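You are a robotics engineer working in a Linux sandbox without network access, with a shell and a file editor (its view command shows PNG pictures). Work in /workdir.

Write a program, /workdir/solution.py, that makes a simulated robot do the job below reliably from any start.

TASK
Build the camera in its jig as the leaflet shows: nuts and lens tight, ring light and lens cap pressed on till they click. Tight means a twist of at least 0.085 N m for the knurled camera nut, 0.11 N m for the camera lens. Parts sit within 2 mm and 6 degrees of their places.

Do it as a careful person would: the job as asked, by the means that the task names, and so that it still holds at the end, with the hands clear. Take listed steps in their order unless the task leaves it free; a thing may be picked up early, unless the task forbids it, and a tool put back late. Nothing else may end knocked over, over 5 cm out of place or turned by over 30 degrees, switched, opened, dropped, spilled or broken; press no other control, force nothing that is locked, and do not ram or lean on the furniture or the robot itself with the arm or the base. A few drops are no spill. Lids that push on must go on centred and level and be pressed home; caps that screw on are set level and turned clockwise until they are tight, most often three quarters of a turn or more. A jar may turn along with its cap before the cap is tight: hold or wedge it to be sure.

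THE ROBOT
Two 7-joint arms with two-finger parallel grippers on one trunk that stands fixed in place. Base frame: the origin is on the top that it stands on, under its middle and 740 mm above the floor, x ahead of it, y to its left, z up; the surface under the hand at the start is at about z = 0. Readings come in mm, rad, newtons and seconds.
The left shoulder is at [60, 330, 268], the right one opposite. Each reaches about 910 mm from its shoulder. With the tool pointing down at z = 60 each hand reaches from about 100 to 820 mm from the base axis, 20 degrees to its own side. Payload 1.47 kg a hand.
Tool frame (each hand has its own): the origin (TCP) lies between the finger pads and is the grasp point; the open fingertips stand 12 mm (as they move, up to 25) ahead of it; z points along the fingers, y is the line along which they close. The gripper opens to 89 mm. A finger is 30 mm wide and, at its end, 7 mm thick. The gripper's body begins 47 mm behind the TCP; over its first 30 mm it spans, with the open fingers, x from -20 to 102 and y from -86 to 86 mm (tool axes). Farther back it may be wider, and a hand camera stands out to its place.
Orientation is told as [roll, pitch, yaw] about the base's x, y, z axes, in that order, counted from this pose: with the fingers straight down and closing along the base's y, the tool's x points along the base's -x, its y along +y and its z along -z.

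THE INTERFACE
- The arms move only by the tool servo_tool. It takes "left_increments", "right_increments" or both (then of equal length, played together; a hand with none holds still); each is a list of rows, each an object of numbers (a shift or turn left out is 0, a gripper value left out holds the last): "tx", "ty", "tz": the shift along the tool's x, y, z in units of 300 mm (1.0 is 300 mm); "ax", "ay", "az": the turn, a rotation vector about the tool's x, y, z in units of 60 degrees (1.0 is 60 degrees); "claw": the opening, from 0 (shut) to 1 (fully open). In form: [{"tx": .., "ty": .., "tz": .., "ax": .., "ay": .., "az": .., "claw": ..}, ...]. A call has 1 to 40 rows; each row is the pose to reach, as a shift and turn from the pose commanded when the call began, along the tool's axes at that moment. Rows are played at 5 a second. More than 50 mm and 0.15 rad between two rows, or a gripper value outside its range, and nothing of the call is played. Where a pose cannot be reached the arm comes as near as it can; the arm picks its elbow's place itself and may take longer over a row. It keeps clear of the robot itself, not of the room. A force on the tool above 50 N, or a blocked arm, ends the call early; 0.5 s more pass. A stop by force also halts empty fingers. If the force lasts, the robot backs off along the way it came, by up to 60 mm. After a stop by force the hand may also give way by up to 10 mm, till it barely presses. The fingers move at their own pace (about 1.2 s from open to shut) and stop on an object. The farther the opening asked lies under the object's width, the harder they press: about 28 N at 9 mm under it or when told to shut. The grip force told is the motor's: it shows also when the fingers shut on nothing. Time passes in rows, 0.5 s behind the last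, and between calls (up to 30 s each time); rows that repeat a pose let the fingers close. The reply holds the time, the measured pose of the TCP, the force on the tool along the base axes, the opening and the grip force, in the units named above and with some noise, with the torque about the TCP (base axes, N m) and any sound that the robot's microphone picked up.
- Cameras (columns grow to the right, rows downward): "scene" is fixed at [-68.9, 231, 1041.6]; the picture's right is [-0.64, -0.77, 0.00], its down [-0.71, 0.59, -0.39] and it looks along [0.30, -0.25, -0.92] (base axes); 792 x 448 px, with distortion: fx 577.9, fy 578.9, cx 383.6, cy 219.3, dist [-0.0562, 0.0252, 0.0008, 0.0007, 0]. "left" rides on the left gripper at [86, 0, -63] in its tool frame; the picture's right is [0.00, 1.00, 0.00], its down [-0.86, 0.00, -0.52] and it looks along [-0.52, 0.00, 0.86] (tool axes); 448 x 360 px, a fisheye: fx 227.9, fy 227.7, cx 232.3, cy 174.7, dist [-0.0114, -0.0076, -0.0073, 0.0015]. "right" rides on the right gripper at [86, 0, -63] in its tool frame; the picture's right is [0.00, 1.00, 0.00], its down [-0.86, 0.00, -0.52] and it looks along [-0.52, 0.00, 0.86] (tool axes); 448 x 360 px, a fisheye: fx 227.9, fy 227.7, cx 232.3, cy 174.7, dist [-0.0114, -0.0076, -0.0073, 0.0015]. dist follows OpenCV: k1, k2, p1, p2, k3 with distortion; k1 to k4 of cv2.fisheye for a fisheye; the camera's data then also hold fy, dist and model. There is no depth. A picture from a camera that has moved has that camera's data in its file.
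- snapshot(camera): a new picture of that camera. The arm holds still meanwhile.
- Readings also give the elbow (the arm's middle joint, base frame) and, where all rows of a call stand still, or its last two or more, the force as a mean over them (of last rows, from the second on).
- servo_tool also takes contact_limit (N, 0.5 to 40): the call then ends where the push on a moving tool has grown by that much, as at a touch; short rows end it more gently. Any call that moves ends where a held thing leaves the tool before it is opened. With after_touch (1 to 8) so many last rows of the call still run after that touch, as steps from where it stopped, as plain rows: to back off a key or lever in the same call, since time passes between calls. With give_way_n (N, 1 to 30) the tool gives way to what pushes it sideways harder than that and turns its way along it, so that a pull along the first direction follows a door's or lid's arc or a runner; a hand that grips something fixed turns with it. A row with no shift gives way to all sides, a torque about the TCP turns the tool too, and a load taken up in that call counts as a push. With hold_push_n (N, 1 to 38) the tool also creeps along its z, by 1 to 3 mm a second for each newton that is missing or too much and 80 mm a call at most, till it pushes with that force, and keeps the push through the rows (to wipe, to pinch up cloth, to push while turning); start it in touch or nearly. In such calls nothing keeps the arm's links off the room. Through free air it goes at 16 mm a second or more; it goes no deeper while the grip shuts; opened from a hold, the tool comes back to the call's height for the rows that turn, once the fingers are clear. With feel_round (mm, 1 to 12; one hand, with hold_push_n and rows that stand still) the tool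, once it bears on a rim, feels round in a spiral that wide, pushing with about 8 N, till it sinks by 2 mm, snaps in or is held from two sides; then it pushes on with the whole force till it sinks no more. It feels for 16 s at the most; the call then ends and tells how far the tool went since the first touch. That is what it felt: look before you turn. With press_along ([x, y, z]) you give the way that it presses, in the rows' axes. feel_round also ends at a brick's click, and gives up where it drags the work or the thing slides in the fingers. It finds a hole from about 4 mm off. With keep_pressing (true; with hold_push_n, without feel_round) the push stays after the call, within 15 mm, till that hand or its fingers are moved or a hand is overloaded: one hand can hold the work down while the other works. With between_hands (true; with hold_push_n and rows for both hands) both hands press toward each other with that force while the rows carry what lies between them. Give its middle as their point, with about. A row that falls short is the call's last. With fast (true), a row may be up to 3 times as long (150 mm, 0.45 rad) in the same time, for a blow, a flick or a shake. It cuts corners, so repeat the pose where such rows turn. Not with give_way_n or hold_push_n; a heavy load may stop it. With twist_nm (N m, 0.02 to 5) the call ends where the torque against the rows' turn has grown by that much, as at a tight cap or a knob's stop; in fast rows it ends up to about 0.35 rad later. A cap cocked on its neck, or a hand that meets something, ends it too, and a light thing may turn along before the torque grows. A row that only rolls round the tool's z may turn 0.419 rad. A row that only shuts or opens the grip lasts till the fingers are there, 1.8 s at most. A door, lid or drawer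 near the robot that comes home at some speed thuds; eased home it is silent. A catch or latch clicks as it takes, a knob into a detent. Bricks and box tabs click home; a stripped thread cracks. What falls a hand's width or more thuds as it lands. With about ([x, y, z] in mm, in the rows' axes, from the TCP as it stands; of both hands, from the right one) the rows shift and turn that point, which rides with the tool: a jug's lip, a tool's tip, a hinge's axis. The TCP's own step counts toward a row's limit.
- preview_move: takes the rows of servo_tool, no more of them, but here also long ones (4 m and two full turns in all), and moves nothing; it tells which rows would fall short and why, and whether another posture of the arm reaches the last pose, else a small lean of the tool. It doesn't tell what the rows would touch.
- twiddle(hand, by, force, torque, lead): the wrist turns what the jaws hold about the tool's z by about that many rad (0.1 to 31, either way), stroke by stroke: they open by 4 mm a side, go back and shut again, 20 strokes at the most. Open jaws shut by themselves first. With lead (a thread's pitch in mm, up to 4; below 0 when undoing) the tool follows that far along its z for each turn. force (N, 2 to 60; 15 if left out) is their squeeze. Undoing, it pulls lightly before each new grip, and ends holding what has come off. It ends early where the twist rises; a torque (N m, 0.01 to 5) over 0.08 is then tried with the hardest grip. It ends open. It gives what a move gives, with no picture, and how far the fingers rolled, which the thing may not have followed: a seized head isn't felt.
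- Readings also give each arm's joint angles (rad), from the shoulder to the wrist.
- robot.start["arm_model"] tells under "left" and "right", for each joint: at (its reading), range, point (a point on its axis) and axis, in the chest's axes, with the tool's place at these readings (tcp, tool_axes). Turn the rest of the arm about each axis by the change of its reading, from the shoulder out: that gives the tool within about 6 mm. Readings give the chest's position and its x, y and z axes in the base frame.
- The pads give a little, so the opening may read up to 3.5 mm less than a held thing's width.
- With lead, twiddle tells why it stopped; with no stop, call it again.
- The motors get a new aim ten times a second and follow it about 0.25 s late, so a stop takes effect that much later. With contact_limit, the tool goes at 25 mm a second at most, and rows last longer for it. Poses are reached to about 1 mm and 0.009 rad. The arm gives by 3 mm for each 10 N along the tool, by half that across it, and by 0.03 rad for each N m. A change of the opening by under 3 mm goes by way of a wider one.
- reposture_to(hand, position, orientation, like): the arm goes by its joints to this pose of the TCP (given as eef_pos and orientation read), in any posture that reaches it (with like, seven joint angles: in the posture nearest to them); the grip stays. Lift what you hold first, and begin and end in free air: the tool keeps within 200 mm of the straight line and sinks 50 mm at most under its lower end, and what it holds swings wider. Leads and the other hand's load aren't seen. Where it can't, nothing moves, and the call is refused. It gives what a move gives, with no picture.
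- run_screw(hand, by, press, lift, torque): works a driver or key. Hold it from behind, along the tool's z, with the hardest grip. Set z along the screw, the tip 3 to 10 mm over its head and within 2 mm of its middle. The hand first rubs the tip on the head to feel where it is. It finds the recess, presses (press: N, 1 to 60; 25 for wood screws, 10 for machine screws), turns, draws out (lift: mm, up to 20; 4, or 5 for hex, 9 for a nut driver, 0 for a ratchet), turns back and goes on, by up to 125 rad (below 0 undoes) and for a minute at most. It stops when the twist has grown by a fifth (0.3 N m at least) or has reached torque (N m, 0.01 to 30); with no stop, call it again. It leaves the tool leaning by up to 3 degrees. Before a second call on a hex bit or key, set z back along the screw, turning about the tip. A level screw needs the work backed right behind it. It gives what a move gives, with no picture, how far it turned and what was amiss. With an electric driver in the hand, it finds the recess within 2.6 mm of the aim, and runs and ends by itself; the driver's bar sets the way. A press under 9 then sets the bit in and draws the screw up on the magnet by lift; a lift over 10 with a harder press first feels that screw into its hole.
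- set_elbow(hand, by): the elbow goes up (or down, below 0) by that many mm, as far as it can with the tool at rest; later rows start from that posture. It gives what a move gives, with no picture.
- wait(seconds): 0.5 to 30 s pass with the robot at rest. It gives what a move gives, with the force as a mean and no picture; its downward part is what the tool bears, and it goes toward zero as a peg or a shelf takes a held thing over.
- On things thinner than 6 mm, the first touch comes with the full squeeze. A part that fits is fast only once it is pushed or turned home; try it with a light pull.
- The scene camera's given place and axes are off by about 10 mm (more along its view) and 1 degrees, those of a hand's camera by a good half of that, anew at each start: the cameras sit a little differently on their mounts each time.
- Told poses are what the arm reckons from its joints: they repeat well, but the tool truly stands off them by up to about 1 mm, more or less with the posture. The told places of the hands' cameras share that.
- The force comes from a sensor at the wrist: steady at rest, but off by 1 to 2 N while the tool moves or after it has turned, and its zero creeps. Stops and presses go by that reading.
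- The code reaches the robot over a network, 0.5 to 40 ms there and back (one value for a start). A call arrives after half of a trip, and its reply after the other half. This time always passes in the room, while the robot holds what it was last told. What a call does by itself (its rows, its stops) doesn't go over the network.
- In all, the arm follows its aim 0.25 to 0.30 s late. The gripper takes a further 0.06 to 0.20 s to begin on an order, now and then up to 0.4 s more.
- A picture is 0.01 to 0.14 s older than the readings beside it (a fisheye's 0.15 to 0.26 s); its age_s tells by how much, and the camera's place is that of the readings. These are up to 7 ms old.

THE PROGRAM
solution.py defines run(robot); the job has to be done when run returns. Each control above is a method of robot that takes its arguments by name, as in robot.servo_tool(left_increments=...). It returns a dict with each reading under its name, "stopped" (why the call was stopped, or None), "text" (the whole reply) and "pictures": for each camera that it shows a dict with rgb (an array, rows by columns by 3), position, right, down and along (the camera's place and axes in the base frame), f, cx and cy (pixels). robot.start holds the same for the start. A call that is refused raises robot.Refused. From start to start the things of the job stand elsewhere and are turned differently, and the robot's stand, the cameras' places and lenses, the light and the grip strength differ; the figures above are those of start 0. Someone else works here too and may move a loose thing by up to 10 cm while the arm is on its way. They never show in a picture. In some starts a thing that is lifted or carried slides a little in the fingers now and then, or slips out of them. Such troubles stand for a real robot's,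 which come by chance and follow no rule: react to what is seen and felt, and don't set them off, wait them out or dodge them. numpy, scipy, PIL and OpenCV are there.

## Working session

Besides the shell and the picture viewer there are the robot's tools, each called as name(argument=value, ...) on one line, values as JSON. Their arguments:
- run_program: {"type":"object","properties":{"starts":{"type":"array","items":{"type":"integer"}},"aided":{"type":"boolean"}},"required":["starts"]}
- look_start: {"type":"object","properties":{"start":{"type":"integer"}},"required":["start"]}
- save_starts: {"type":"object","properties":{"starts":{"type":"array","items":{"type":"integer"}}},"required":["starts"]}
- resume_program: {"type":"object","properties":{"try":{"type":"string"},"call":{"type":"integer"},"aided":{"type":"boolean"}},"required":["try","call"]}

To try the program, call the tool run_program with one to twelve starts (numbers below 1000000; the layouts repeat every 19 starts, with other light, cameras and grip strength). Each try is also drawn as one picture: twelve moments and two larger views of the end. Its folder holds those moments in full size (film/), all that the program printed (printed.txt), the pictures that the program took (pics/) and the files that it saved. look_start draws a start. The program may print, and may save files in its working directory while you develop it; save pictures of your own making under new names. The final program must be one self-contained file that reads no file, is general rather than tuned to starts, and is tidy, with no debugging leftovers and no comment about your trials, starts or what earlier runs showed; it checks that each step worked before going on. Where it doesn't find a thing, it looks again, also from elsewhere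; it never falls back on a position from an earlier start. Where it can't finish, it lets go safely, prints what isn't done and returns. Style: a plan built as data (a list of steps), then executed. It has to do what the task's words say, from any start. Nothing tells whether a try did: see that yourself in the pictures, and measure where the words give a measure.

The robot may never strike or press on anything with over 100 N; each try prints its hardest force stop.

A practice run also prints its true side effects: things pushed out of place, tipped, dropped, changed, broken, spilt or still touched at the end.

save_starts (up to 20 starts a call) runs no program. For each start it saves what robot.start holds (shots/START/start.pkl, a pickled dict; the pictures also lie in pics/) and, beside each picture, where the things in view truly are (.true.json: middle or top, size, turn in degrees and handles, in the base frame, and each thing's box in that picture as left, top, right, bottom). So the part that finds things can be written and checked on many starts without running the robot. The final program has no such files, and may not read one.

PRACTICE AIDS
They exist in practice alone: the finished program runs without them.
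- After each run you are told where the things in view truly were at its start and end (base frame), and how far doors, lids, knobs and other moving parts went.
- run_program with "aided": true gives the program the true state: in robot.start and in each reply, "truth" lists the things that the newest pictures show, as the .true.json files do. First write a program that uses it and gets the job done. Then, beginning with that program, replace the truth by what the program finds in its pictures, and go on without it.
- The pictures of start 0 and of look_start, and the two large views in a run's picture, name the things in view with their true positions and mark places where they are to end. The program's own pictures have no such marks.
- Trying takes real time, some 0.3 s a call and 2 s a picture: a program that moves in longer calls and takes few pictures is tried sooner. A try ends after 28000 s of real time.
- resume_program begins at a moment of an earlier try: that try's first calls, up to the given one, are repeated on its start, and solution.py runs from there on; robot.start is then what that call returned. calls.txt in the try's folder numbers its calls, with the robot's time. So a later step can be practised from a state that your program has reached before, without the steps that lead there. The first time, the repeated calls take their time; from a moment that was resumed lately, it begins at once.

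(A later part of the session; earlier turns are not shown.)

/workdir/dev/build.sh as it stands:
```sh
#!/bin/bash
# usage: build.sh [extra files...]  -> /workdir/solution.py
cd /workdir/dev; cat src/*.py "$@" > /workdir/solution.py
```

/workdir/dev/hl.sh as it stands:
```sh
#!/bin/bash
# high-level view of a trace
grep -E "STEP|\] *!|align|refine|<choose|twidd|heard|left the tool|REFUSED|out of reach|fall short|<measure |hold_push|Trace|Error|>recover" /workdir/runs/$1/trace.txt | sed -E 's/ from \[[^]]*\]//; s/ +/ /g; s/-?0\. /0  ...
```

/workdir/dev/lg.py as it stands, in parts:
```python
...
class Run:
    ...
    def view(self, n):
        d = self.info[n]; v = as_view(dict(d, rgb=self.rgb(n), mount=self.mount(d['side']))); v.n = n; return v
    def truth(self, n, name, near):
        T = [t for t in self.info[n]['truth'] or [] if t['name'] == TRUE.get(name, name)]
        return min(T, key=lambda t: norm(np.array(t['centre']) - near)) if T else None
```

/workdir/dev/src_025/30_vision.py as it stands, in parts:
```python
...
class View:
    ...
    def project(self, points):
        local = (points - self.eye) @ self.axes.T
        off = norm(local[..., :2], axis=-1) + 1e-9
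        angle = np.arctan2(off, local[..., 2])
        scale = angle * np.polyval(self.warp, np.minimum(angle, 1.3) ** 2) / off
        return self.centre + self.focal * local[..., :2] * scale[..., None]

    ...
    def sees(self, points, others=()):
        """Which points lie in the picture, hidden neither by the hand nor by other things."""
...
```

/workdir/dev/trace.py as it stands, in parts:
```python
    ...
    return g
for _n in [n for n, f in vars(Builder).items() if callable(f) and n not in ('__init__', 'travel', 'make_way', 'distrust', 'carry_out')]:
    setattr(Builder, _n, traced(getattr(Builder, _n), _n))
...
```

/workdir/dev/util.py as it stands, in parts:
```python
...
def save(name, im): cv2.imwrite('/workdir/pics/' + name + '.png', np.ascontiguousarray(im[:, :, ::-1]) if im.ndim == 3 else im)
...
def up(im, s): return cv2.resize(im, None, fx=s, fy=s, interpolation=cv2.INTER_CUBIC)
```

```bash
cd /workdir/dev; cat tc.py; cat tm.py; cat off.py
```

```text
# offline regression of the chart on every survey of the logged runs
exec(open('/workdir/dev/lg.py').read())
import re
def surveys(R):
    for m in re.finditer(r'\[(\d+) \d+s\] *chart \[([\d, ]+)\]', R.trace):
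        n = int(m[1]); ks = [k for k, s in R.log['states'].items() if s['n'] <= n]
        yield n, [int(x) for x in m[2].split(',')], R.log['states'][max(ks) if ks else 0]
def bench_of(state):
    b = Bench([h['shoulder'] for h in state['hands']])
    b.jig = Thing(replace(JIG, solids=[Solid(*s) for s in state['solids']]), state['jig'])
    b.loose = [Thing(PARTS[n], p.copy()) for n, p in state['loose']]; b.clutter = state['clutter']
    return b
def true_things(R, ns):
    T = {}
    for n in ns:
        for t in R.info[n]['truth'] or []: T[t['name'], tuple(t['centre'])] = t
    return list(T.values())
def check(name, only=None, verbose=False):
    R = Run(name)
    for n, ns, state in surveys(R):
        if only and n not in only: continue
        b = bench_of(state); V = [R.view(k) for k in ns]; t0 = time.process_time()
        waiting = [PARTS[p] for p in state['waiting']]
        b.chart(V, waiting); T = true_things(R, ns); out = []
        for th in b.loose:
            if not th.part.grip: continue
            waiting.remove(th.part)
            c = [t for t in T if t['name'] == TRUE[th.part.name]]
            t = min(c, key=lambda t: norm(np.array(t['centre']) - th.middle)) if c else None
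            e = th.middle - t['centre'] if t else np.full(3, 999.)
            bad = norm(e[:2]) > 4 or abs(e[2]) > 5 or (t and (45 < t['tilt'] < 135) != th.lying)
            if bad or verbose: out.append(f"{th.part.name} {th.middle} err {e} lean {math.degrees(lean(th.pose)):.0f}/{t and t['tilt']}")
        print(name, n, f'{time.process_time() - t0:.0f}s', 'missing', [p.name for p in waiting], *out, sep=' | ', flush=True)
if __name__ == '__main__':
    for name in sys.argv[1:]: check(name)
# Monte Carlo: is there a way to take a part that lies somewhere?
exec(open('/workdir/dev/tc.py').read().split("if __name__")[0])
class FakeRobot:
    class Refused(Exception): pass
    def __init__(self): self.start = pickle.load(open('/workdir/shots/0/start.pkl', 'rb'))
rng=np.random.default_rng(int(sys.argv[1])); names=['025_start12','025_start3','025_start16','025_start14','025_start8','025_start1']
runs={n:Run(n) for n in names}; from collections import Counter; C=Counter(); t0=time.time()
while time.time()-t0<float(sys.argv[2]):
    name=rng.choice(names); k=rng.choice([1,6,8,9]); R=runs[name]
    if k not in R.log['states']: continue
    b=Builder(FakeRobot()); b.bench=bench_of(R.log['states'][k]); step=PLAN[k]; part=step.part
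    old=[t for t in b.bench.loose if t.part is part][0]; b.bench.loose.remove(old); relief=Relief(b.bench)
    s=rng.random(); p=(s*old.middle+(1-s)*b.bench.jig.middle+rng.normal(0,35,3))*[1,1,0]; yaw=rng.uniform(0,6.3)
    def ground(p): return relief.known[relief.cells(p[None])][0]
    def free(p,g):
        P=apply(frame(p+g*Z)@spin(yaw)@part.on_its_side,part.outline); return (P[:,2]-relief.known[relief.cells(P)]).min()>-0.3
    g=ground(p)
    if g>17 or not free(p,g): continue
    roll=rng.random()<0.6; hit=False
    if roll:
        d=apply(spin(yaw),Y)*0.5
        for _ in range(160):
            if not free(p+d,g) or ground(p+d)!=g: hit=True; break
            p=p+d
    th=Thing(part,frame(p+g*Z)@spin(yaw)@part.on_its_side); b.bench.loose.append(th)
    b.feasible=lambda *a: True
    try: m,direct=b.choose(th,step); r='direct' if direct else 'ends' if abs(m.grasp[2,1])>.7 else 'stand'
    except Setback: r='NONE'; print(name,part.name,p,g,round(yaw,2),hit,b.bench.jig.middle,flush=True)
    C[part.name,hit,r]+=1
for k in sorted(C): print(k,C[k])
import pickle, json, time, sys, glob
import numpy as np
exec(''.join(open(f).read() for f in sorted(glob.glob('/workdir/dev/src/*.py'))))
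from util import save, tile, up
np.set_printoptions(precision=2, suppress=True, linewidth=200)
def p6(T): return np.r_[T[:3, 3], np.degrees(turn_of(T))]
def as_view(d):
    v = View(dict(rgb=d['rgb'], cx=d['centre'][0], cy=d['centre'][1], f=d['focal'][0], fy=d['focal'][1], dist=d['warp'][3::-1]), d['tool'], d['gap'], d['mount'])
    v.info = d
    return v
def views(run, tag=None, side=None):
    return [as_view(d) for d in pickle.load(open(f'/workdir/runs/{run}/log.pkl', 'rb')) if (tag is None or d['tag'].startswith(tag)) and (side is None or d.get('side') == side)]
def truths(start):
    out = {}
    for f in glob.glob(f'/workdir/shots/{start % 19}/pics/*.true.json'):
        for t in json.load(open(f))['things']: out[t['name'], tuple(t['centre'])] = t
    return list(out.values())
def draw(v, things, s=2):
    im = up(v.image.clip(0, 255).astype(np.uint8), s)
    for solids, pose in things:
        for p in shown_edges(v, solids, pose)[2]: im[int(np.clip((p[1] + .5) * s, 0, im.shape[0] - 1)), int(np.clip((p[0] + .5) * s, 0, im.shape[1] - 1))] = (255, 0, 255)
    return im
def mosaic(V, z=5, res=1.5):
    x, y = np.meshgrid(np.arange(700, -100, -res), np.arange(650, -650, -res), indexing='ij')
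    P = np.stack([x, y, 0 * x + z], -1); L = []
    for v in V:
        im = v.sample(v.project(P)); seen = v.sees(P[::4, ::4].reshape(-1, 3)).reshape(P[::4, ::4].shape[:2])
        seen = cv2.resize(seen.astype(np.uint8), P.shape[1::-1]) > 0
        d = norm(P - v.eye, axis=-1); d[~seen] = 1e9; L.append((im, d))
    k = np.argmin([d for _, d in L], 0)
    return np.take_along_axis(np.array([im for im, _ in L]), k[None, ..., None], 0)[0].clip(0, 255).astype(np.uint8), sum((d < 520).astype(int) for _, d in L)
```

```bash
cd /workdir/dev; ./build.sh; time python tc.py 023_start9 025_start0 2>&1 | tail -30
```

```text
023_start9 | 77 | 43s | missing | []
023_start9 | 259 | 39s | missing | []
025_start0 | 79 | 54s | missing | []
025_start0 | 280 | 43s | missing | []
025_start0 | 322 | 41s | missing | []
025_start0 | 364 | 42s | missing | []
025_start0 | 406 | 51s | missing | []
025_start0 | 448 | 54s | missing | []
025_start0 | 490 | 38s | missing | []
025_start0 | 532 | 61s | missing | []
real	7m46.407s
user	7m45.739s
sys	0m1.987s
```

```bash
cd /workdir/dev; sed -i "s/'distrust', 'carry_out')/'distrust', 'carry_out', 'feasible', 'persist')/" trace.py; sed -i 's/>recover/>start_afresh|>rest_load/' hl.sh; ./build.sh trace.py; python -c "import ast;ast.parse(open('/workdir/solution.py').read())"; df -h /workdir | tail -1; du -sh /workdir/runs
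```

```text
/dev/vda        252G  2.3G   79G   3% /
833M	/workdir/runs
```

run_program(starts=[0,3,10,12,14,11,15,17,18,23,26,28], aided=true)

```text
start 0: the program ran to its end; ended at 1315 s after 592 calls; force stops 0; side effects: none; picture: runs/026_start0/film.png
truly, at the start (base frame, mm): power board middle [417.0, 329.0, 21.0], turned -90.0 degrees; board spacer middle [263.0, 153.0, 8.0], turned -112.0 degrees; board spacer middle [443.0, 153.0, 8.0], turned 68.0 degrees; sensor board middle [417.0, 241.0, 18.0], turned -90.0 degrees; camera shell middle [200.0, 292.0, 17.0], turned 155.0 degrees; front plate middle [509.0, -200.0, 11.0], turned -110.0 degrees; infrared filter middle [251.0, 8.0, 6.0], turned -23.0 degrees; knurled camera nut middle [235.0, 52.0, 8.0], turned -19.0 degrees; knurled camera nut middle [148.0, 53.0, 8.0], turned -35.0 degrees; camera lens middle [124.0, -180.0, 25.0], turned -4.0 degrees; ring light middle [203.0, -65.0, 6.0], turned 6.0 degrees; lens cap middle [453.0, 65.0, 6.0], turned -8.0 degrees; camera board tray middle [355.0, 285.0, 8.0], turned -90.0 degrees; camera optics tray middle [365.0, -136.0, 8.0], turned -92.0 degrees; camera back middle [355.0, 80.0, 47.0], turned -90.0 degrees; camera jig middle [355.0, 80.0, 11.0], turned -90.0 degrees
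truly, at the end (base frame, mm): camera shell middle [356.0, 80.0, 45.0], turned -90.0 degrees; front plate middle [356.0, 80.0, 68.0], turned -90.0 degrees; knurled camera nut middle [374.0, 61.0, 75.0], turned -28.0 degrees; knurled camera nut middle [336.0, 99.0, 75.0], turned -29.0 degrees; camera lens middle [356.0, 80.0, 93.0], turned 26.0 degrees; ring light middle [356.0, 80.0, 100.0], turned 20.0 degrees; lens cap middle [356.0, 80.0, 117.0], turned -9.0 degrees; white plug middle [315.0, 519.0, 7.0], turned -180.0 degrees; red plug middle [350.0, 519.0, 7.0], turned 180.0 degrees; yellow lead middle [295.0, -507.0, 2.0]; red plug middle [390.0, 519.0, 7.0], turned -180.0 degrees; blue lead middle [220.0, -507.0, 2.0]; white lead middle [295.0, 637.0, 2.0]; red lead middle [370.0, 637.0, 2.0]; green lead middle [220.0, 637.0, 2.0]; yellow plug middle [315.0, -389.0, 7.0], turned 0.0 degrees
The camera is built.

start 3: the program ran to its end; ended at 1376 s after 672 calls; force stops 0; side effects: none; picture: runs/026_start3/film.png
truly, at the start (base frame, mm): power board middle [317.0, 229.0, 21.0], turned -90.0 degrees; board spacer middle [368.0, 317.0, 8.0], turned 106.0 degrees; board spacer middle [379.0, -47.0, 8.0], turned -36.0 degrees; sensor board middle [317.0, 141.0, 18.0], turned -90.0 degrees; camera shell middle [243.0, 185.0, 22.0], turned -90.0 degrees; front plate middle [171.0, -319.0, 15.0], turned -176.0 degrees; infrared filter middle [218.0, -196.0, 11.0], turned -13.0 degrees; knurled camera nut middle [76.0, -32.0, 8.0], turned -13.0 degrees; knurled camera nut middle [42.0, -253.0, 8.0], turned 13.0 degrees; camera lens middle [121.0, -183.0, 25.0], turned 91.0 degrees; ring light middle [360.0, -398.0, 6.0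], turned -38.0 degrees; lens cap middle [235.0, -394.0, 6.0], turned 125.0 degrees; camera leaflet middle [520.0, 31.0, 133.0], turned -90.0 degrees; camera board tray middle [255.0, 185.0, 8.0], turned -90.0 degrees; camera optics tray middle [255.0, -225.0, 8.0], turned -90.0 degrees; camera back middle [255.0, -20.0, 47.0], turned -90.0 degrees
truly, at the end (base frame, mm): sensor board middle [255.0, -20.0, 56.0], turned -89.0 degrees; camera shell middle [255.0, -20.0, 45.0], turned -89.0 degrees; front plate middle [255.0, -20.0, 68.0], turned 91.0 degrees; infrared filter middle [255.0, -20.0, 77.0], turned 78.0 degrees; knurled camera nut middle [274.0, -39.0, 75.0], turned -19.0 degrees; knurled camera nut middle [236.0, -1.0, 75.0], turned -24.0 degrees; camera lens middle [255.0, -20.0, 93.0], turned 108.0 degrees; ring light middle [255.0, -20.0, 100.0], turned 36.0 degrees; lens cap middle [255.0, -20.0, 117.0], turned -159.0 degrees; red lead middle [270.0, 537.0, 2.0]; yellow plug middle [215.0, -489.0, 7.0], turned 0.0 degrees; red plug middle [290.0, 419.0, 7.0], turned -180.0 degrees; white lead middle [195.0, 537.0, 2.0]; red plug middle [250.0, 419.0, 7.0], turned -180.0 degrees; yellow plug middle [175.0, -489.0, 7.0], turned 0.0 degrees; yellow lead middle [195.0, -607.0, 2.0]
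Trying again: the right arm fell short.
The camera is built.

start 10: the program ran to its end; ended at 1580 s after 747 calls; force stops 0; side effects: none; picture: runs/026_start10/film.png
truly, at the start (base frame, mm): power board middle [371.0, 196.0, 21.0], turned -91.0 degrees; board spacer middle [325.0, 30.0, 8.0], turned -125.0 degrees; board spacer middle [320.0, 104.0, 13.0], turned 17.0 degrees; sensor board middle [369.0, 108.0, 18.0], turned -91.0 degrees; camera shell middle [261.0, 198.0, 22.0], turned -80.0 degrees; front plate middle [236.0, -271.0, 12.0], turned -85.0 degrees; infrared filter middle [412.0, -168.0, 6.0], turned -41.0 degrees; knurled camera nut middle [182.0, -306.0, 8.0], turned -5.0 degrees; knurled camera nut middle [130.0, -16.0, 8.0], turned -169.0 degrees; camera lens middle [186.0, -148.0, 25.0], turned -77.0 degrees; ring light middle [107.0, -87.0, 6.0], turned 92.0 degrees; lens cap middle [328.0, -418.0, 6.0], turned 65.0 degrees; camera leaflet middle [562.0, 22.0, 133.0], turned -87.0 degrees; camera board tray middle [308.0, 153.0, 8.0], turned -91.0 degrees; camera back middle [305.0, -70.0, 47.0], turned -90.0 degrees; camera optics tray middle [305.0, -275.0, 8.0], turned -90.0 degrees
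truly, at the end (base frame, mm): sensor board middle [305.0, -70.0, 56.0], turned -89.0 degrees; camera shell middle [305.0, -69.0, 45.0], turned -90.0 degrees; front plate middle [305.0, -69.0, 68.0], turned -90.0 degrees; infrared filter middle [305.0, -69.0, 77.0], turned 4.0 degrees; knurled camera nut middle [286.0, -51.0, 75.0], turned 29.0 degrees; knurled camera nut middle [324.0, -89.0, 75.0], turned 8.0 degrees; camera lens middle [305.0, -69.0, 93.0], turned -91.0 degrees; ring light middle [305.0, -69.0, 100.0], turned 63.0 degrees; lens cap middle [305.0, -69.0, 116.0], turned 125.0 degrees; yellow plug middle [265.0, -539.0, 7.0], turned 0.0 degrees; red lead middle [320.0, 487.0, 2.0]; yellow plug middle [225.0, -539.0, 7.0], turned 0.0 degrees; white lead middle [245.0, 487.0, 2.0]; blue plug middle [190.0, -539.0, 7.0], turned 0.0 degrees; yellow lead middle [245.0, -657.0, 2.0]; blue plug middle [150.0, -539.0, 7.0], turned 0.0 degrees
Trying again: the left arm was stopped: stopped in row 11 (left hand): the held thing left the tool; the commanded pose is now the measured one.
Trying again: the left arm was stopped: stopped in row 11 (left hand): the held thing left the tool; the commanded pose is now the measured one.
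Trying again: the right arm was stopped: stopped in row 12 (right hand): the held thing left the tool; the commanded pose is now the measured one.
The camera is built.

start 12: the program ran to its end; ended at 1381 s after 640 calls; force stops 0; side effects: none; picture: runs/026_start12/film.png
truly, at the start (base frame, mm): power board middle [425.0, 251.0, 21.0], turned -88.0 degrees; board spacer middle [272.0, 63.0, 8.0], turned -83.0 degrees; board spacer middle [191.0, 157.0, 8.0], turned 58.0 degrees; sensor board middle [428.0, 163.0, 18.0], turned -88.0 degrees; camera shell middle [352.0, 204.0, 22.0], turned -88.0 degrees; front plate middle [318.0, -148.0, 14.0], turned -178.0 degrees; infrared filter middle [404.0, -230.0, 11.0], turned 162.0 degrees; knurled camera nut middle [208.0, -303.0, 8.0], turned -62.0 degrees; knurled camera nut middle [207.0, -179.0, 8.0], turned 46.0 degrees; camera lens middle [546.0, -284.0, 25.0], turned 143.0 degrees; ring light middle [456.0, -382.0, 6.0], turned -89.0 degrees; lens cap middle [246.0, -13.0, 6.0], turned 179.0 degrees; camera board tray middle [364.0, 204.0, 8.0], turned -88.0 degrees; camera optics tray middle [355.0, -225.0, 8.0], turned -90.0 degrees; camera back middle [355.0, -20.0, 47.0], turned -90.0 degrees; camera leaflet middle [617.0, -5.0, 133.0], turned -87.0 degrees
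truly, at the end (base frame, mm): camera shell middle [355.0, -19.0, 45.0], turned -179.0 degrees; front plate middle [355.0, -19.0, 68.0], turned -89.0 degrees; knurled camera nut middle [336.0, -1.0, 75.0], turned -25.0 degrees; knurled camera nut middle [374.0, -39.0, 75.0], turned 26.0 degrees; camera lens middle [355.0, -19.0, 93.0], turned 175.0 degrees; ring light middle [355.0, -19.0, 100.0], turned 34.0 degrees; lens cap middle [355.0, -19.0, 117.0], turned 165.0 degrees; yellow plug middle [315.0, -489.0, 7.0], turned 0.0 degrees; yellow plug middle [275.0, -489.0, 7.0], turned 0.0 degrees; white lead middle [295.0, 537.0, 2.0]; blue plug middle [240.0, -489.0, 7.0], turned 0.0 degrees; yellow lead middle [295.0, -607.0, 2.0]; red lead middle [370.0, 537.0, 2.0]; green lead middle [220.0, 537.0, 2.0]; blue plug middle [200.0, -489.0, 7.0], turned 0.0 degrees; white plug middle [315.0, 419.0, 7.0], turned -180.0 degrees
Trying again: the shell slid in the fingers.
Trying again: the right arm was stopped: stopped in row 16 (right hand): the held thing left the tool; the commanded pose is now the measured one.
The camera is built.

start 14: the program ran to its end; ended at 1552 s after 744 calls; force stops 0; side effects: none; picture: runs/026_start14/film.png
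truly, at the start (base frame, mm): power board middle [417.0, 129.0, 21.0], turned -90.0 degrees; board spacer middle [459.0, 206.0, 8.0], turned 166.0 degrees; board spacer middle [383.0, 223.0, 8.0], turned -125.0 degrees; sensor board middle [417.0, 41.0, 18.0], turned -90.0 degrees; camera shell middle [343.0, 85.0, 22.0], turned -90.0 degrees; front plate middle [409.0, -466.0, 7.0], turned -46.0 degrees; infrared filter middle [256.0, -181.0, 6.0], turned 19.0 degrees; knurled camera nut middle [401.0, -253.0, 13.0], turned -155.0 degrees; knurled camera nut middle [460.0, -100.0, 8.0], turned 108.0 degrees; camera lens middle [396.0, -330.0, 30.0], turned 35.0 degrees; ring light middle [252.0, -484.0, 6.0], turned 19.0 degrees; lens cap middle [332.0, -433.0, 6.0], turned 104.0 degrees; camera back middle [355.0, -120.0, 47.0], turned -90.0 degrees; camera optics tray middle [355.0, -325.0, 8.0], turned -90.0 degrees; camera leaflet middle [605.0, -152.0, 133.0], turned -94.0 degrees; camera jig middle [355.0, -120.0, 11.0], turned -90.0 degrees
truly, at the end (base frame, mm): camera shell middle [355.0, -120.0, 45.0], turned -90.0 degrees; front plate middle [356.0, -120.0, 68.0], turned -90.0 degrees; knurled camera nut middle [336.0, -101.0, 75.0], turned 135.0 degrees; knurled camera nut middle [374.0, -138.0, 75.0], turned 70.0 degrees; camera lens middle [356.0, -120.0, 93.0], turned 66.0 degrees; ring light middle [356.0, -120.0, 100.0], turned 89.0 degrees; lens cap middle [356.0, -120.0, 116.0], turned -136.0 degrees; yellow plug middle [315.0, -589.0, 7.0], turned 0.0 degrees; yellow plug middle [275.0, -589.0, 7.0], turned 0.0 degrees; blue plug middle [240.0, -589.0, 7.0], turned 0.0 degrees; white lead middle [295.0, 437.0, 2.0]; blue plug middle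 [200.0, -589.0, 7.0], turned 0.0 degrees; red lead middle [370.0, 437.0, 2.0]; green lead middle [220.0, 437.0, 2.0]; yellow lead middle [295.0, -707.0, 2.0]; blue lead middle [220.0, -707.0, 2.0]
Trying again: the left arm was stopped: stopped in row 9 (left hand): the held thing left the tool; the commanded pose is now the measured one.
Trying again: the right arm was stopped: stopped in row 13 (right hand): the held thing left the tool; the commanded pose is now the measured one.
Trying again: the fingers met something on their way to the nut.
Trying again: the right arm was stopped: stopped in row 19 (right hand): the held thing left the tool; the commanded pose is now the measured one.
The camera is built.

start 11: the program ran to its end; ended at 1323 s after 624 calls; force stops 0; side effects: none; picture: runs/026_start11/film.png
truly, at the start (base frame, mm): power board middle [409.0, 331.0, 21.0], turned -84.0 degrees; board spacer middle [342.0, -9.0, 8.0], turned -176.0 degrees; board spacer middle [357.0, 411.0, 8.0], turned -56.0 degrees; sensor board middle [418.0, 243.0, 18.0], turned -84.0 degrees; camera shell middle [340.0, 280.0, 22.0], turned -84.0 degrees; front plate middle [305.0, -205.0, 15.0], turned 58.0 degrees; infrared filter middle [140.0, -199.0, 6.0], turned 118.0 degrees; knurled camera nut middle [446.0, -76.0, 13.0], turned -57.0 degrees; knurled camera nut middle [442.0, 63.0, 8.0], turned -68.0 degrees; camera lens middle [248.0, 112.0, 25.0], turned 156.0 degrees; ring light middle [206.0, -83.0, 6.0], turned 93.0 degrees; lens cap middle [477.0, 3.0, 6.0], turned -170.0 degrees; camera back middle [355.0, 80.0, 47.0], turned -90.0 degrees; camera jig middle [355.0, 80.0, 11.0], turned -90.0 degrees; camera leaflet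 middle [627.0, 166.0, 133.0], turned -92.0 degrees; camera optics tray middle [355.0, -125.0, 8.0], turned -90.0 degrees
truly, at the end (base frame, mm): camera shell middle [355.0, 79.0, 45.0], turned -180.0 degrees; front plate middle [355.0, 79.0, 68.0], turned 90.0 degrees; knurled camera nut middle [336.0, 99.0, 75.0], turned -35.0 degrees; knurled camera nut middle [374.0, 61.0, 75.0], turned -107.0 degrees; camera lens middle [355.0, 79.0, 93.0], turned 158.0 degrees; ring light middle [355.0, 79.0, 100.0], turned 64.0 degrees; lens cap middle [356.0, 79.0, 117.0], turned -79.0 degrees; white plug middle [315.0, 519.0, 7.0], turned -180.0 degrees; white plug middle [275.0, 519.0, 7.0], turned 180.0 degrees; red plug middle [350.0, 519.0, 7.0], turned 180.0 degrees; yellow lead middle [295.0, -507.0, 2.0]; green plug middle [240.0, 519.0, 7.0], turned -180.0 degrees; red plug middle [390.0, 519.0, 7.0], turned -180.0 degrees; green plug middle [200.0, 519.0, 7.0], turned 180.0 degrees; blue lead middle [220.0, -507.0, 2.0]; white lead middle [295.0, 637.0, 2.0]
Trying again: the shell slid in the fingers.
The camera is built.

start 15: the program ran to its end; ended at 1622 s after 883 calls; force stops 0; side effects: none; picture: runs/026_start15/film.png
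truly, at the start (base frame, mm): power board middle [356.0, 163.0, 21.0], turned -87.0 degrees; board spacer middle [295.0, 259.0, 8.0], turned 33.0 degrees; board spacer middle [362.0, 259.0, 8.0], turned 149.0 degrees; sensor board middle [360.0, 75.0, 18.0], turned -87.0 degrees; camera shell middle [287.0, 128.0, 22.0], turned -174.0 degrees; front plate middle [170.0, -67.0, 7.0], turned -31.0 degrees; infrared filter middle [125.0, -188.0, 6.0], turned -175.0 degrees; knurled camera nut middle [300.0, -336.0, 13.0], turned 19.0 degrees; knurled camera nut middle [291.0, -162.0, 8.0], turned -96.0 degrees; camera lens middle [222.0, -426.0, 25.0], turned 112.0 degrees; ring light middle [449.0, -387.0, 6.0], turned -141.0 degrees; lens cap middle [405.0, -267.0, 11.0], turned 171.0 degrees; camera leaflet middle [571.0, -19.0, 133.0], turned -89.0 degrees; camera board tray middle [296.0, 116.0, 8.0], turned -87.0 degrees; camera back middle [305.0, -70.0, 47.0], turned -90.0 degrees; camera jig middle [305.0, -70.0, 11.0], turned -90.0 degrees
truly, at the end (base frame, mm): power board middle [328.0, 21.0, 14.0], turned -88.0 degrees; board spacer middle [295.0, 259.0, 8.0], turned 33.0 degrees; board spacer middle [362.0, 259.0, 8.0], turned 149.0 degrees; sensor board middle [360.0, 70.0, 18.0], turned -87.0 degrees; camera shell middle [287.0, 128.0, 22.0], turned -174.0 degrees; front plate middle [170.0, -67.0, 7.0], turned -31.0 degrees; infrared filter middle [125.0, -188.0, 6.0], turned -175.0 degrees; knurled camera nut middle [300.0, -336.0, 13.0], turned 19.0 degrees; knurled camera nut middle [291.0, -162.0, 8.0], turned -96.0 degrees; camera lens middle [222.0, -426.0, 25.0], turned 112.0 degrees; ring light middle [449.0, -387.0, 6.0], turned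 -141.0 degrees; lens cap middle [405.0, -267.0, 11.0], turned 171.0 degrees; yellow plug middle [265.0, -539.0, 7.0], turned 0.0 degrees; red lead middle [320.0, 487.0, 2.0]; yellow plug middle [225.0, -539.0, 7.0], turned 0.0 degrees; white lead middle [245.0, 487.0, 2.0]
Trying again: the left arm was stopped: stopped in row 11 (left hand): the held thing left the tool; the commanded pose is now the measured one.
Trying again: no way was found to take the power board.
Trying again: no way was found to take the power board.
Trying again: no way was found to take the power board.
Trying again: no way was found to take the power board.
Trying again: the power board was not found.
Trying again: the power board was not found.
Trying again: the power board was not found.
Trying again: no way was found to take the power board.
Stopped: the power board was not found. Not done: power board, spacer, spacer, sensor board, shell, front plate, nut, nut, infrared filter, lens, ring light, lens cap.

start 17: the program ran to its end; ended at 1270 s after 568 calls; force stops 0; side effects: none; picture: runs/026_start17/film.png
truly, at the start (base frame, mm): power board middle [409.0, 239.0, 21.0], turned -92.0 degrees; board spacer middle [502.0, 212.0, 8.0], turned 105.0 degrees; board spacer middle [321.0, 263.0, 13.0], turned 80.0 degrees; sensor board middle [407.0, 151.0, 18.0], turned -92.0 degrees; camera shell middle [239.0, -77.0, 17.0], turned 81.0 degrees; front plate middle [392.0, -316.0, 16.0], turned 102.0 degrees; infrared filter middle [197.0, -195.0, 6.0], turned 40.0 degrees; knurled camera nut middle [368.0, -118.0, 8.0], turned -177.0 degrees; knurled camera nut middle [255.0, 77.0, 8.0], turned 158.0 degrees; camera lens middle [145.0, -244.0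, 25.0], turned 128.0 degrees; ring light middle [280.0, -285.0, 11.0], turned -30.0 degrees; lens cap middle [459.0, -43.0, 6.0], turned -129.0 degrees; camera optics tray middle [355.0, -225.0, 8.0], turned -90.0 degrees; camera board tray middle [346.0, 197.0, 8.0], turned -92.0 degrees; camera back middle [355.0, -20.0, 47.0], turned -90.0 degrees; camera jig middle [355.0, -20.0, 11.0], turned -90.0 degrees
truly, at the end (base frame, mm): camera shell middle [355.0, -19.0, 45.0], turned 90.0 degrees; front plate middle [356.0, -19.0, 68.0], turned 90.0 degrees; infrared filter middle [356.0, -19.0, 77.0], turned 70.0 degrees; knurled camera nut middle [374.0, -38.0, 75.0], turned 144.0 degrees; knurled camera nut middle [336.0, -1.0, 75.0], turned 145.0 degrees; camera lens middle [356.0, -19.0, 93.0], turned 144.0 degrees; ring light middle [356.0, -19.0, 100.0], turned 1.0 degrees; lens cap middle [356.0, -19.0, 116.0], turned -130.0 degrees; yellow plug middle [315.0, -489.0, 7.0], turned 0.0 degrees; yellow plug middle [275.0, -489.0, 7.0], turned 0.0 degrees; white lead middle [295.0, 537.0, 2.0]; blue plug middle [240.0, -489.0, 7.0], turned 0.0 degrees; yellow lead middle [295.0, -607.0, 2.0]; red lead middle [370.0, 537.0, 2.0]; green lead middle [220.0, 537.0, 2.0]; blue plug middle [200.0, -489.0, 7.0], turned 0.0 degrees
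The camera is built.

start 18: the program ran to its end; ended at 1341 s after 620 calls; force stops 0; side effects: none; picture: runs/026_start18/film.png
truly, at the start (base frame, mm): power board middle [367.0, 279.0, 21.0], turned -90.0 degrees; board spacer middle [174.0, 342.0, 8.0], turned -24.0 degrees; board spacer middle [156.0, 84.0, 8.0], turned 65.0 degrees; sensor board middle [367.0, 191.0, 18.0], turned -90.0 degrees; camera shell middle [250.0, 179.0, 22.0], turned -180.0 degrees; front plate middle [142.0, -156.0, 7.0], turned 60.0 degrees; infrared filter middle [317.0, -322.0, 6.0], turned -97.0 degrees; knurled camera nut middle [187.0, 20.0, 8.0], turned 112.0 degrees; knurled camera nut middle [386.0, -74.0, 8.0], turned 114.0 degrees; camera lens middle [321.0, -114.0, 30.0], turned -6.0 degrees; ring light middle [480.0, -270.0, 6.0], turned 7.0 degrees; lens cap middle [172.0, -332.0, 6.0], turned -133.0 degrees; camera optics tray middle [305.0, -175.0, 8.0], turned -90.0 degrees; camera leaflet middle [570.0, 24.0, 133.0], turned -86.0 degrees; camera board tray middle [305.0, 235.0, 8.0], turned -90.0 degrees; camera back middle [305.0, 30.0, 47.0], turned -90.0 degrees
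truly, at the end (base frame, mm): camera shell middle [306.0, 31.0, 45.0], turned -180.0 degrees; front plate middle [305.0, 31.0, 68.0], turned 90.0 degrees; infrared filter middle [305.0, 30.0, 77.0], turned 37.0 degrees; knurled camera nut middle [324.0, 11.0, 75.0], turned 64.0 degrees; knurled camera nut middle [286.0, 49.0, 75.0], turned 110.0 degrees; camera lens middle [305.0, 31.0, 93.0], turned -21.0 degrees; ring light middle [305.0, 31.0, 100.0], turned 53.0 degrees; lens cap middle [305.0, 31.0, 117.0], turned -72.0 degrees; red plug middle [300.0, 469.0, 7.0], turned -180.0 degrees; yellow lead middle [245.0, -557.0, 2.0]; red plug middle [340.0, 469.0, 7.0], turned -180.0 degrees; red lead middle [320.0, 587.0, 2.0]; white plug middle [265.0, 469.0, 7.0], turned -180.0 degrees; white lead middle [245.0, 587.0, 2.0]; yellow plug middle [265.0, -439.0, 7.0], turned 0.0 degrees; white plug middle [225.0, 469.0, 7.0], turned -180.0 degrees
Trying again: the right arm was stopped: stopped in row 11 (right hand): the held thing left the tool; the commanded pose is now the measured one.
The camera is built.

start 23: the program ran to its end; ended at 1330 s after 586 calls; force stops 0; side effects: none; picture: runs/026_start23/film.png
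truly, at the start (base frame, mm): power board middle [428.0, 241.0, 21.0], turned -91.0 degrees; board spacer middle [256.0, 79.0, 8.0], turned -32.0 degrees; board spacer middle [274.0, -83.0, 8.0], turned 115.0 degrees; sensor board middle [425.0, 153.0, 18.0], turned -91.0 degrees; camera shell middle [193.0, 213.0, 17.0], turned -167.0 degrees; front plate middle [460.0, -303.0, 16.0], turned -23.0 degrees; infrared filter middle [204.0, 31.0, 6.0], turned -154.0 degrees; knurled camera nut middle [169.0, -48.0, 8.0], turned 105.0 degrees; knurled camera nut middle [268.0, -358.0, 8.0], turned -149.0 degrees; camera lens middle [343.0, -357.0, 25.0], turned -44.0 degrees; ring light middle [139.0, -216.0, 6.0], turned 107.0 degrees; lens cap middle [449.0, -93.0, 6.0], turned -129.0 degrees; camera back middle [355.0, -20.0, 47.0], turned -90.0 degrees; camera optics tray middle [355.0, -225.0, 8.0], turned -90.0 degrees; camera jig middle [355.0, -20.0, 11.0], turned -90.0 degrees; camera leaflet middle [629.0, 18.0, 133.0], turned -88.0 degrees
truly, at the end (base frame, mm): camera shell middle [355.0, -19.0, 45.0], turned -180.0 degrees; front plate middle [355.0, -19.0, 68.0], turned -90.0 degrees; infrared filter middle [355.0, -19.0, 77.0], turned -139.0 degrees; knurled camera nut middle [374.0, -38.0, 75.0], turned 55.0 degrees; knurled camera nut middle [336.0, -1.0, 75.0], turned -109.0 degrees; camera lens middle [355.0, -19.0, 93.0], turned 4.0 degrees; ring light middle [355.0, -19.0, 100.0], turned 63.0 degrees; lens cap middle [355.0, -19.0, 116.0], turned -114.0 degrees; yellow plug middle [315.0, -489.0, 7.0], turned 0.0 degrees; yellow plug middle [275.0, -489.0, 7.0], turned 0.0 degrees; white lead middle [295.0, 537.0, 2.0]; blue plug middle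 [240.0, -489.0, 7.0], turned 0.0 degrees; red lead middle [370.0, 537.0, 2.0]; yellow lead middle [295.0, -607.0, 2.0]; green lead middle [220.0, 537.0, 2.0]; blue plug middle [200.0, -489.0, 7.0], turned 0.0 degrees
The camera is built.

start 26: the program ran to its end; ended at 1553 s after 747 calls; force stops 0; side effects: none; picture: runs/026_start26/film.png
truly, at the start (base frame, mm): power board middle [374.0, 222.0, 21.0], turned -90.0 degrees; board spacer middle [288.0, 290.0, 8.0], turned -146.0 degrees; board spacer middle [231.0, 259.0, 13.0], turned -17.0 degrees; sensor board middle [374.0, 134.0, 18.0], turned -90.0 degrees; camera shell middle [370.0, 322.0, 17.0], turned 11.0 degrees; front plate middle [337.0, -244.0, 12.0], turned 90.0 degrees; infrared filter middle [201.0, -365.0, 6.0], turned 177.0 degrees; knurled camera nut middle [311.0, -328.0, 8.0], turned 18.0 degrees; knurled camera nut middle [339.0, -120.0, 8.0], turned -113.0 degrees; camera lens middle [122.0, -206.0, 25.0], turned -138.0 degrees; ring light middle [159.0, -66.0, 6.0], turned -163.0 degrees; lens cap middle [400.0, -376.0, 6.0], turned 136.0 degrees; camera leaflet middle [546.0, 103.0, 133.0], turned -90.0 degrees; camera board tray middle [312.0, 178.0, 8.0], turned -90.0 degrees; camera optics tray middle [305.0, -225.0, 8.0], turned -90.0 degrees; camera back middle [305.0, -20.0, 47.0], turned -90.0 degrees
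truly, at the end (base frame, mm): camera shell middle [305.0, -20.0, 45.0], turned 0.0 degrees; front plate middle [306.0, -20.0, 68.0], turned 91.0 degrees; knurled camera nut middle [286.0, -1.0, 75.0], turned 53.0 degrees; knurled camera nut middle [324.0, -39.0, 75.0], turned -118.0 degrees; camera lens middle [306.0, -20.0, 93.0], turned -133.0 degrees; ring light middle [306.0, -20.0, 100.0], turned -147.0 degrees; lens cap middle [306.0, -20.0, 117.0], turned -163.0 degrees; red lead middle [320.0, 537.0, 2.0]; yellow plug middle [265.0, -489.0, 7.0], turned 0.0 degrees; white lead middle [245.0, 537.0, 2.0]; yellow plug middle [225.0, -489.0, 7.0], turned 0.0 degrees; yellow lead middle [245.0, -607.0, 2.0]; red plug middle [300.0, 419.0, 7.0], turned -180.0 degrees; red plug middle [340.0, 419.0, 7.0], turned -180.0 degrees; white plug middle [265.0, 419.0, 7.0], turned -180.0 degrees; blue plug middle [190.0, -489.0, 7.0], turned 0.0 degrees
Trying again: the left arm was stopped: stopped in row 17 (left hand): the held thing left the tool; the commanded pose is now the measured one.
Trying again: the left arm was stopped: stopped in row 12 (left hand): the held thing left the tool; the commanded pose is now the measured one.
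The camera is built.

start 28: the program ran to its end; ended at 1257 s after 561 calls; force stops 0; side effects: none; picture: runs/026_start28/film.png
truly, at the start (base frame, mm): power board middle [415.0, 239.0, 21.0], turned -89.0 degrees; board spacer middle [370.0, 358.0, 8.0], turned 41.0 degrees; board spacer middle [402.0, 77.0, 8.0], turned -160.0 degrees; sensor board middle [418.0, 151.0, 18.0], turned -89.0 degrees; camera shell middle [242.0, -17.0, 17.0], turned 130.0 degrees; front plate middle [309.0, -346.0, 12.0], turned 38.0 degrees; infrared filter middle [327.0, -184.0, 11.0], turned -93.0 degrees; knurled camera nut middle [411.0, -397.0, 8.0], turned -159.0 degrees; knurled camera nut middle [170.0, 17.0, 8.0], turned 74.0 degrees; camera lens middle [222.0, -268.0, 25.0], turned -129.0 degrees; ring light middle [428.0, -249.0, 11.0], turned -85.0 degrees; lens cap middle [182.0, -210.0, 6.0], turned 88.0 degrees; camera board tray middle [354.0, 193.0, 8.0], turned -89.0 degrees; camera back middle [355.0, -20.0, 47.0], turned -90.0 degrees; camera optics tray middle [355.0, -225.0, 8.0], turned -90.0 degrees; camera jig middle [355.0, -20.0, 11.0], turned -90.0 degrees
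truly, at the end (base frame, mm): power board middle [355.0, -20.0, 41.0], turned -89.0 degrees; board spacer middle [375.0, -38.0, 45.0], turned 125.0 degrees; sensor board middle [356.0, -20.0, 56.0], turned -90.0 degrees; camera shell middle [355.0, -20.0, 45.0], turned 90.0 degrees; front plate middle [355.0, -19.0, 68.0], turned 90.0 degrees; infrared filter middle [355.0, -19.0, 77.0], turned 12.0 degrees; knurled camera nut middle [336.0, -1.0, 75.0], turned -123.0 degrees; knurled camera nut middle [374.0, -39.0, 75.0], turned 21.0 degrees; camera lens middle [355.0, -19.0, 93.0], turned -126.0 degrees; ring light middle [355.0, -19.0, 100.0], turned -70.0 degrees; lens cap middle [355.0, -19.0, 117.0], turned 89.0 degrees; yellow plug middle [315.0, -489.0, 7.0], turned 0.0 degrees; yellow plug middle [275.0, -489.0, 7.0], turned 0.0 degrees; white lead middle [295.0, 537.0, 2.0]; blue plug middle [240.0, -489.0, 7.0], turned 0.0 degrees; red lead middle [370.0, 537.0, 2.0]
The camera is built.
```

```bash
cd /workdir/dev; cp -r src src_026
./hl.sh 026_start15 200 | head -40; ls ../runs/026_start15 ../runs/026_start15/film
```

```text
[60 91s] align #8 to [304.55 -71.06 0.02 0 0 0.08] d [-0.18 0.02 0.02] match 0.71
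[77 129s] align #8 to [304.93 -69.77 -0.16 0 0 0.07] d [-0.09 0.15 -0.16] match 0.80
[77 129s] ==================== STEP 0 <power board(0, 0)>
[78 129s] <choose (Move(1.0 left grasp[ 0 0 20.72 0 0 180 ] goal[304.74 -70.42 35. 0 0 0.07]) True) 1s
[83 165s] refine (v81 v83) power board to [355.27 163.58 15.08 0 0 2.91] match 0.88
[84 165s] <measure True 1s
[92 178s] .servo l 16 [317.6 23.5 123.7] [0 0 -3.13] F [-1.9 -2.4 -0.1] gap 4.5 1.0 stopped in row 11 (left hand): the held thing left the tool; the commanded pose is now the measured one
[92 178s] !close_views the left arm was stopped: stopped in row 11 (left hand): the held thing left the tool; the commanded pose is now the measured one
[92 178s] !insert the left arm was stopped: stopped in row 11 (left hand): the held thing left the tool; the commanded pose is now the measured one
[92 178s] >start_afresh 
[138 232s] !choose no way was found to take the power board
[138 232s] !fetch no way was found to take the power board
[138 232s] >start_afresh 
[178 304s] !choose no way was found to take the power board
[178 304s] !fetch no way was found to take the power board
[178 304s] >start_afresh 
[222 381s] !choose no way was found to take the power board
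[222 381s] !fetch no way was found to take the power board
[222 381s] >start_afresh 
[262 453s] !choose no way was found to take the power board
[262 453s] !fetch no way was found to take the power board
[262 453s] >start_afresh 
[386 679s] !spot the power board was not found
[386 679s] !fetch the power board was not found
[386 679s] >start_afresh 
[510 908s] !spot the power board was not found
[510 908s] !fetch the power board was not found
[510 908s] >start_afresh 
[634 1134s] !spot the power board was not found
[634 1134s] !fetch the power board was not found
[634 1134s] >start_afresh 
[758 1362s] !choose no way was found to take the power board
[758 1362s] !fetch no way was found to take the power board
[758 1362s] >start_afresh 
[882 1590s] !spot the power board was not found
[882 1590s] !fetch the power board was not found
../runs/026_start15:
calls.txt
film
film.png
log.pkl
pics
printed.txt
solution.py
trace.txt

../runs/026_start15/film:
00_0s.png
01_33s.png
02_78s.png
03_123s.png
04_178s.png
05_279s.png
06_375s.png
07_588s.png
08_751s.png
09_1167s.png
10_1395s.png
11_1622s.png
```

```bash
cd /workdir/dev; for s in 3 10 12 14 11 18 26; do echo "== $s"; grep -E "STEP|\] *!(insert|fetch|pick_up|put_down|measure|choose|check_load) " ../runs/026_start$s/trace.txt | grep -B1 '!' | grep -v '^--' | sed -E 's/ +/ /g; s/=+//; s/; the comm.*//; s/the (left|right) arm was stopped: stopped//' | cut -c1-120; done
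```

```text
== 3
[355 733s]  STEP 7 <nut(-19, 19)>
[424 781s] !pick_up the right arm fell short
[424 781s] !fetch the right arm fell short
== 10
[201 343s]  STEP 4 <shell(0, 0)>
[217 365s] !insert  in row 11 (left hand): the held thing left the tool
[297 496s]  STEP 5 <front plate(0, 0)>
[317 535s] !insert  in row 11 (left hand): the held thing left the tool
[395 664s]  STEP 6 <nut(19, -19)>
[410 686s] !insert  in row 12 (right hand): the held thing left the tool
== 12
[213 364s]  STEP 4 <shell(0, 0)>
[231 387s] !check_load the shell slid in the fingers
[231 387s] !insert the shell slid in the fingers
[514 1201s]  STEP 10 <ring light(0, 0)>
[529 1223s] !insert  in row 16 (right hand): the held thing left the tool
== 14
[105 195s]  STEP 1 <spacer(19, -19)>
[121 217s] !insert  in row 9 (left hand): the held thing left the tool
[295 484s]  STEP 5 <front plate(0, 0)>
[311 507s] !insert  in row 13 (right hand): the held thing left the tool
[444 852s]  STEP 7 <nut(-19, 19)>
[456 868s] !pick_up the fingers met something on their way to the nut
[456 868s] !fetch the fingers met something on their way to the nut
[616 1362s]  STEP 10 <ring light(0, 0)>
[632 1387s] !insert  in row 19 (right hand): the held thing left the tool
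== 11
[205 334s]  STEP 4 <shell(0, 0)>
[228 361s] !check_load the shell slid in the fingers
[228 361s] !insert the shell slid in the fingers
== 18
[423 950s]  STEP 9 <lens(0, 0)>
[439 973s] !insert  in row 11 (right hand): the held thing left the tool
== 26
[145 242s]  STEP 2 <spacer(-19, 19)>
[164 277s] !insert  in row 17 (left hand): the held thing left the tool
[269 450s]  STEP 4 <shell(0, 0)>
[284 472s] !insert  in row 12 (left hand): the held thing left the tool
```

```bash
cd /workdir/dev; cat > tmp.py <<'EOF'
exec(open('/workdir/dev/lg.py').read())
R = Run('026_start15')
import re
for m in re.finditer(r'.*(chart |    power board).*', R.trace):
    print(m[0][:30], m[0][-90:])
ns=[n for n in R.info if 92<n<138]
t=[R.truth(n,'power board',np.zeros(3)) for n in ns]
print([x for x in t if x][0])
p=np.array([328,21,14.])
V=sorted([R.view(n) for n in ns], key=lambda v: norm(v.eye-p))
ims=[]
for v in V[:8]:
    if v.sees(p[None])[0] and len(ims)<4:
        c=v.project(p).astype(int); im=np.pad(v.image.astype(np.uint8),((60,60),(60,60),(0,0)))[c[1]+10:c[1]+110,c[0]+10:c[0]+110]; ims.append(up(im,3))
save('a', np.hstack(ims))
EOF
python tmp.py; cat util.py | head -30
```

```text
[77 129s]  >chart  #18 [77 129s]  >chart  #18
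[77 129s]   chart [7, 9, 11, 1  chart [7, 9, 11, 13, 15, 17, 19, 21, 23, 28, 30, 32, 34, 36, 38, 40, 42, 44] clutter 1648
[77 129s]       power board@[3 ]       power board@[356.32 163.16  13.04  -0.     0.     3.16] mid [356.32 163.16  18.69]
[138 232s]  >chart  #18 [138 232s]  >chart  #18
[138 232s]   chart [102, 104,  6, 108, 110, 112, 114, 116, 118, 122, 124, 126, 128, 130, 132, 134, 136, 138] clutter 1619
[138 232s]       power board@[ ]       power board@[328.44  21.67  10.38  15.77  -1.34   1.75] mid [328.34  20.13  15.81]
[178 304s]  >chart  #18 [178 304s]  >chart  #18
[178 304s]   chart [142, 144,  6, 148, 150, 152, 154, 156, 158, 162, 164, 166, 168, 170, 172, 174, 176, 178] clutter 1645
[178 304s]       power board@[ ]       power board@[328.32  21.31   7.18  14.66  -1.5    2.23] mid [328.2   19.88  12.64]
[222 381s]  >chart  #18 [222 381s]  >chart  #18
[222 381s]   chart [184, 186,  8, 190, 192, 194, 196, 198, 200, 206, 208, 210, 212, 214, 216, 218, 220, 222] clutter 1587
[222 381s]       power board@[ ]       power board@[328.79  20.53   8.6   13.39  -0.78   1.96] mid [328.73  19.22  14.1 ]
[262 453s]  >chart  #18 [262 453s]  >chart  #18
[262 453s]   chart [226, 228,  0, 232, 234, 236, 238, 240, 242, 246, 248, 250, 252, 254, 256, 258, 260, 262] clutter 1622
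[262 453s]       power board@[ ]       power board@[327.95  21.08   6.78  15.97  -1.46   2.41] mid [327.84  19.53  12.21]
[302 525s]  >chart  #18 [302 525s]  >chart  #18
[302 525s]   chart [266, 268,  0, 272, 274, 276, 278, 280, 282, 286, 288, 290, 292, 294, 296, 298, 300, 302] clutter 1882
[346 604s]   >chart  #18 [346 604s]   >chart  #18
[346 604s]    chart [308, 310, 2, 314, 316, 318, 320, 322, 324, 330, 332, 334, 336, 338, 340, 342, 344, 346] clutter 1990
[386 679s]   >chart  #18 [386 679s]   >chart  #18
[386 679s]    chart [350, 352, 4, 356, 358, 360, 362, 364, 366, 370, 372, 374, 376, 378, 380, 382, 384, 386] clutter 1991
[426 752s]  >chart  #18 [426 752s]  >chart  #18
[426 752s]   chart [390, 392,  4, 396, 398, 400, 402, 404, 406, 410, 412, 414, 416, 418, 420, 422, 424, 426] clutter 1916
[470 832s]   >chart  #18 [470 832s]   >chart  #18
[470 832s]    chart [432, 434, 6, 438, 440, 442, 444, 446, 448, 454, 456, 458, 460, 462, 464, 466, 468, 470] clutter 1994
[510 908s]   >chart  #18 [510 908s]   >chart  #18
[510 908s]    chart [474, 476, 8, 480, 482, 484, 486, 488, 490, 494, 496, 498, 500, 502, 504, 506, 508, 510] clutter 2002
[550 980s]  >chart  #18 [550 980s]  >chart  #18
[550 980s]   chart [514, 516,  8, 520, 522, 524, 526, 528, 530, 534, 536, 538, 540, 542, 544, 546, 548, 550] clutter 1898
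[594 1059s]   >chart  #18 [594 1059s]   >chart  #18
[594 1059s]    chart [556, 558 0, 562, 564, 566, 568, 570, 572, 578, 580, 582, 584, 586, 588, 590, 592, 594] clutter 1959
[634 1134s]   >chart  #18 [634 1134s]   >chart  #18
[634 1134s]    chart [598, 600 2, 604, 606, 608, 610, 612, 614, 618, 620, 622, 624, 626, 628, 630, 632, 634] clutter 2007
[674 1207s]  >chart  #18 [674 1207s]  >chart  #18
[674 1207s]   chart [638, 640, 2, 644, 646, 648, 650, 652, 654, 658, 660, 662, 664, 666, 668, 670, 672, 674] clutter 1906
[718 1286s]   >chart  #18 [718 1286s]   >chart  #18
[718 1286s]    chart [680, 682 4, 686, 688, 690, 692, 694, 696, 702, 704, 706, 708, 710, 712, 714, 716, 718] clutter 2000
[758 1362s]   >chart  #18 [758 1362s]   >chart  #18
[758 1362s]    chart [722, 724 6, 728, 730, 732, 734, 736, 738, 742, 744, 746, 748, 750, 752, 754, 756, 758] clutter 1726
[758 1362s]        power board         power board@[327.78  22.17   6.88  19.14  -0.31   2.34] mid [327.79  20.32  12.22]
[798 1435s]  >chart  #18 [798 1435s]  >chart  #18
[798 1435s]   chart [762, 764, 6, 768, 770, 772, 774, 776, 778, 782, 784, 786, 788, 790, 792, 794, 796, 798] clutter 1902
[842 1513s]   >chart  #18 [842 1513s]   >chart  #18
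[842 1513s]    chart [804, 806 8, 810, 812, 814, 816, 818, 820, 826, 828, 830, 832, 834, 836, 838, 840, 842] clutter 1955
[882 1590s]   >chart  #18 [882 1590s]   >chart  #18
[882 1590s]    chart [846, 848 0, 852, 854, 856, 858, 860, 862, 866, 868, 870, 872, 874, 876, 878, 880, 882] clutter 1993
{'name': 'power board', 'centre': [328.0, 21.0, 14.0], 'size': [48.0, 48.0, 12.0], 'yaw': -88.0, 'tilt': 20, 'foot_top_z': [0.0, 28.0]}
import json, glob, cv2, numpy as np
def load(path):
    d = json.load(open(path[:-4] + '.json'))
    d['rgb'] = cv2.imread(path)[:, :, ::-1].copy()
    for k in ('position', 'right', 'down', 'along', 'dist'): d[k] = np.array(d[k], float)
    return d
def proj(pic, P):
    P = np.asarray(P, float) - pic['position']
    x, y, z = P @ pic['right'], P @ pic['down'], P @ pic['along']
    k = pic['dist']
    if pic['model'] == 'fisheye':
        r = np.hypot(x, y) + 1e-9; t = np.arctan2(r, z); t2 = t * t
        s = t * (1 + t2 * (k[0] + t2 * (k[1] + t2 * (k[2] + t2 * k[3])))) / r
        return np.stack([pic['cx'] + pic['f'] * x * s, pic['cy'] + pic['fy'] * y * s], -1)
    x, y = x / z, y / z; r2 = x * x + y * y; s = 1 + r2 * (k[0] + r2 * (k[1] + r2 * k[4]))
    return np.stack([pic['cx'] + pic['f'] * (x * s + 2 * k[2] * x * y + k[3] * (r2 + 2 * x * x)), pic['cy'] + pic['fy'] * (y * s + k[2] * (r2 + 2 * y * y) + 2 * k[3] * x * y)], -1)
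def plane(pic, o, u, v, w, h, res):
    a, b = np.meshgrid((np.arange(int(w / res)) + .5) * res - w / 2, (np.arange(int(h / res)) + .5) * res - h / 2)
    uv = proj(pic, np.asarray(o, float) + a[..., None] * np.asarray(u, float) + b[..., None] * np.asarray(v, float)).astype(np.float32)
    return cv2.remap(pic['rgb'], uv[..., 0], uv[..., 1], cv2.INTER_CUBIC)
def save(name, im): cv2.imwrite('/workdir/pics/' + name + '.png', np.ascontiguousarray(im[:, :, ::-1]) if im.ndim == 3 else im)
def tile(ims, n):
    h = max(i.shape[0] for i in ims); w = max(i.shape[1] for i in ims)
    ims = [np.pad(i, ((0, h - i.shape[0]), (0, w - i.shape[1]), (0, 0))) for i in ims]
    while len(ims) % n: ims.append(np.zeros_like(ims[0]))
    return np.vstack([np.hstack(ims[i:i + n]) for i in range(0, len(ims), n)])
def up(im, s): return cv2.resize(im, None, fx=s, fy=s, interpolation=cv2.INTER_CUBIC)
```

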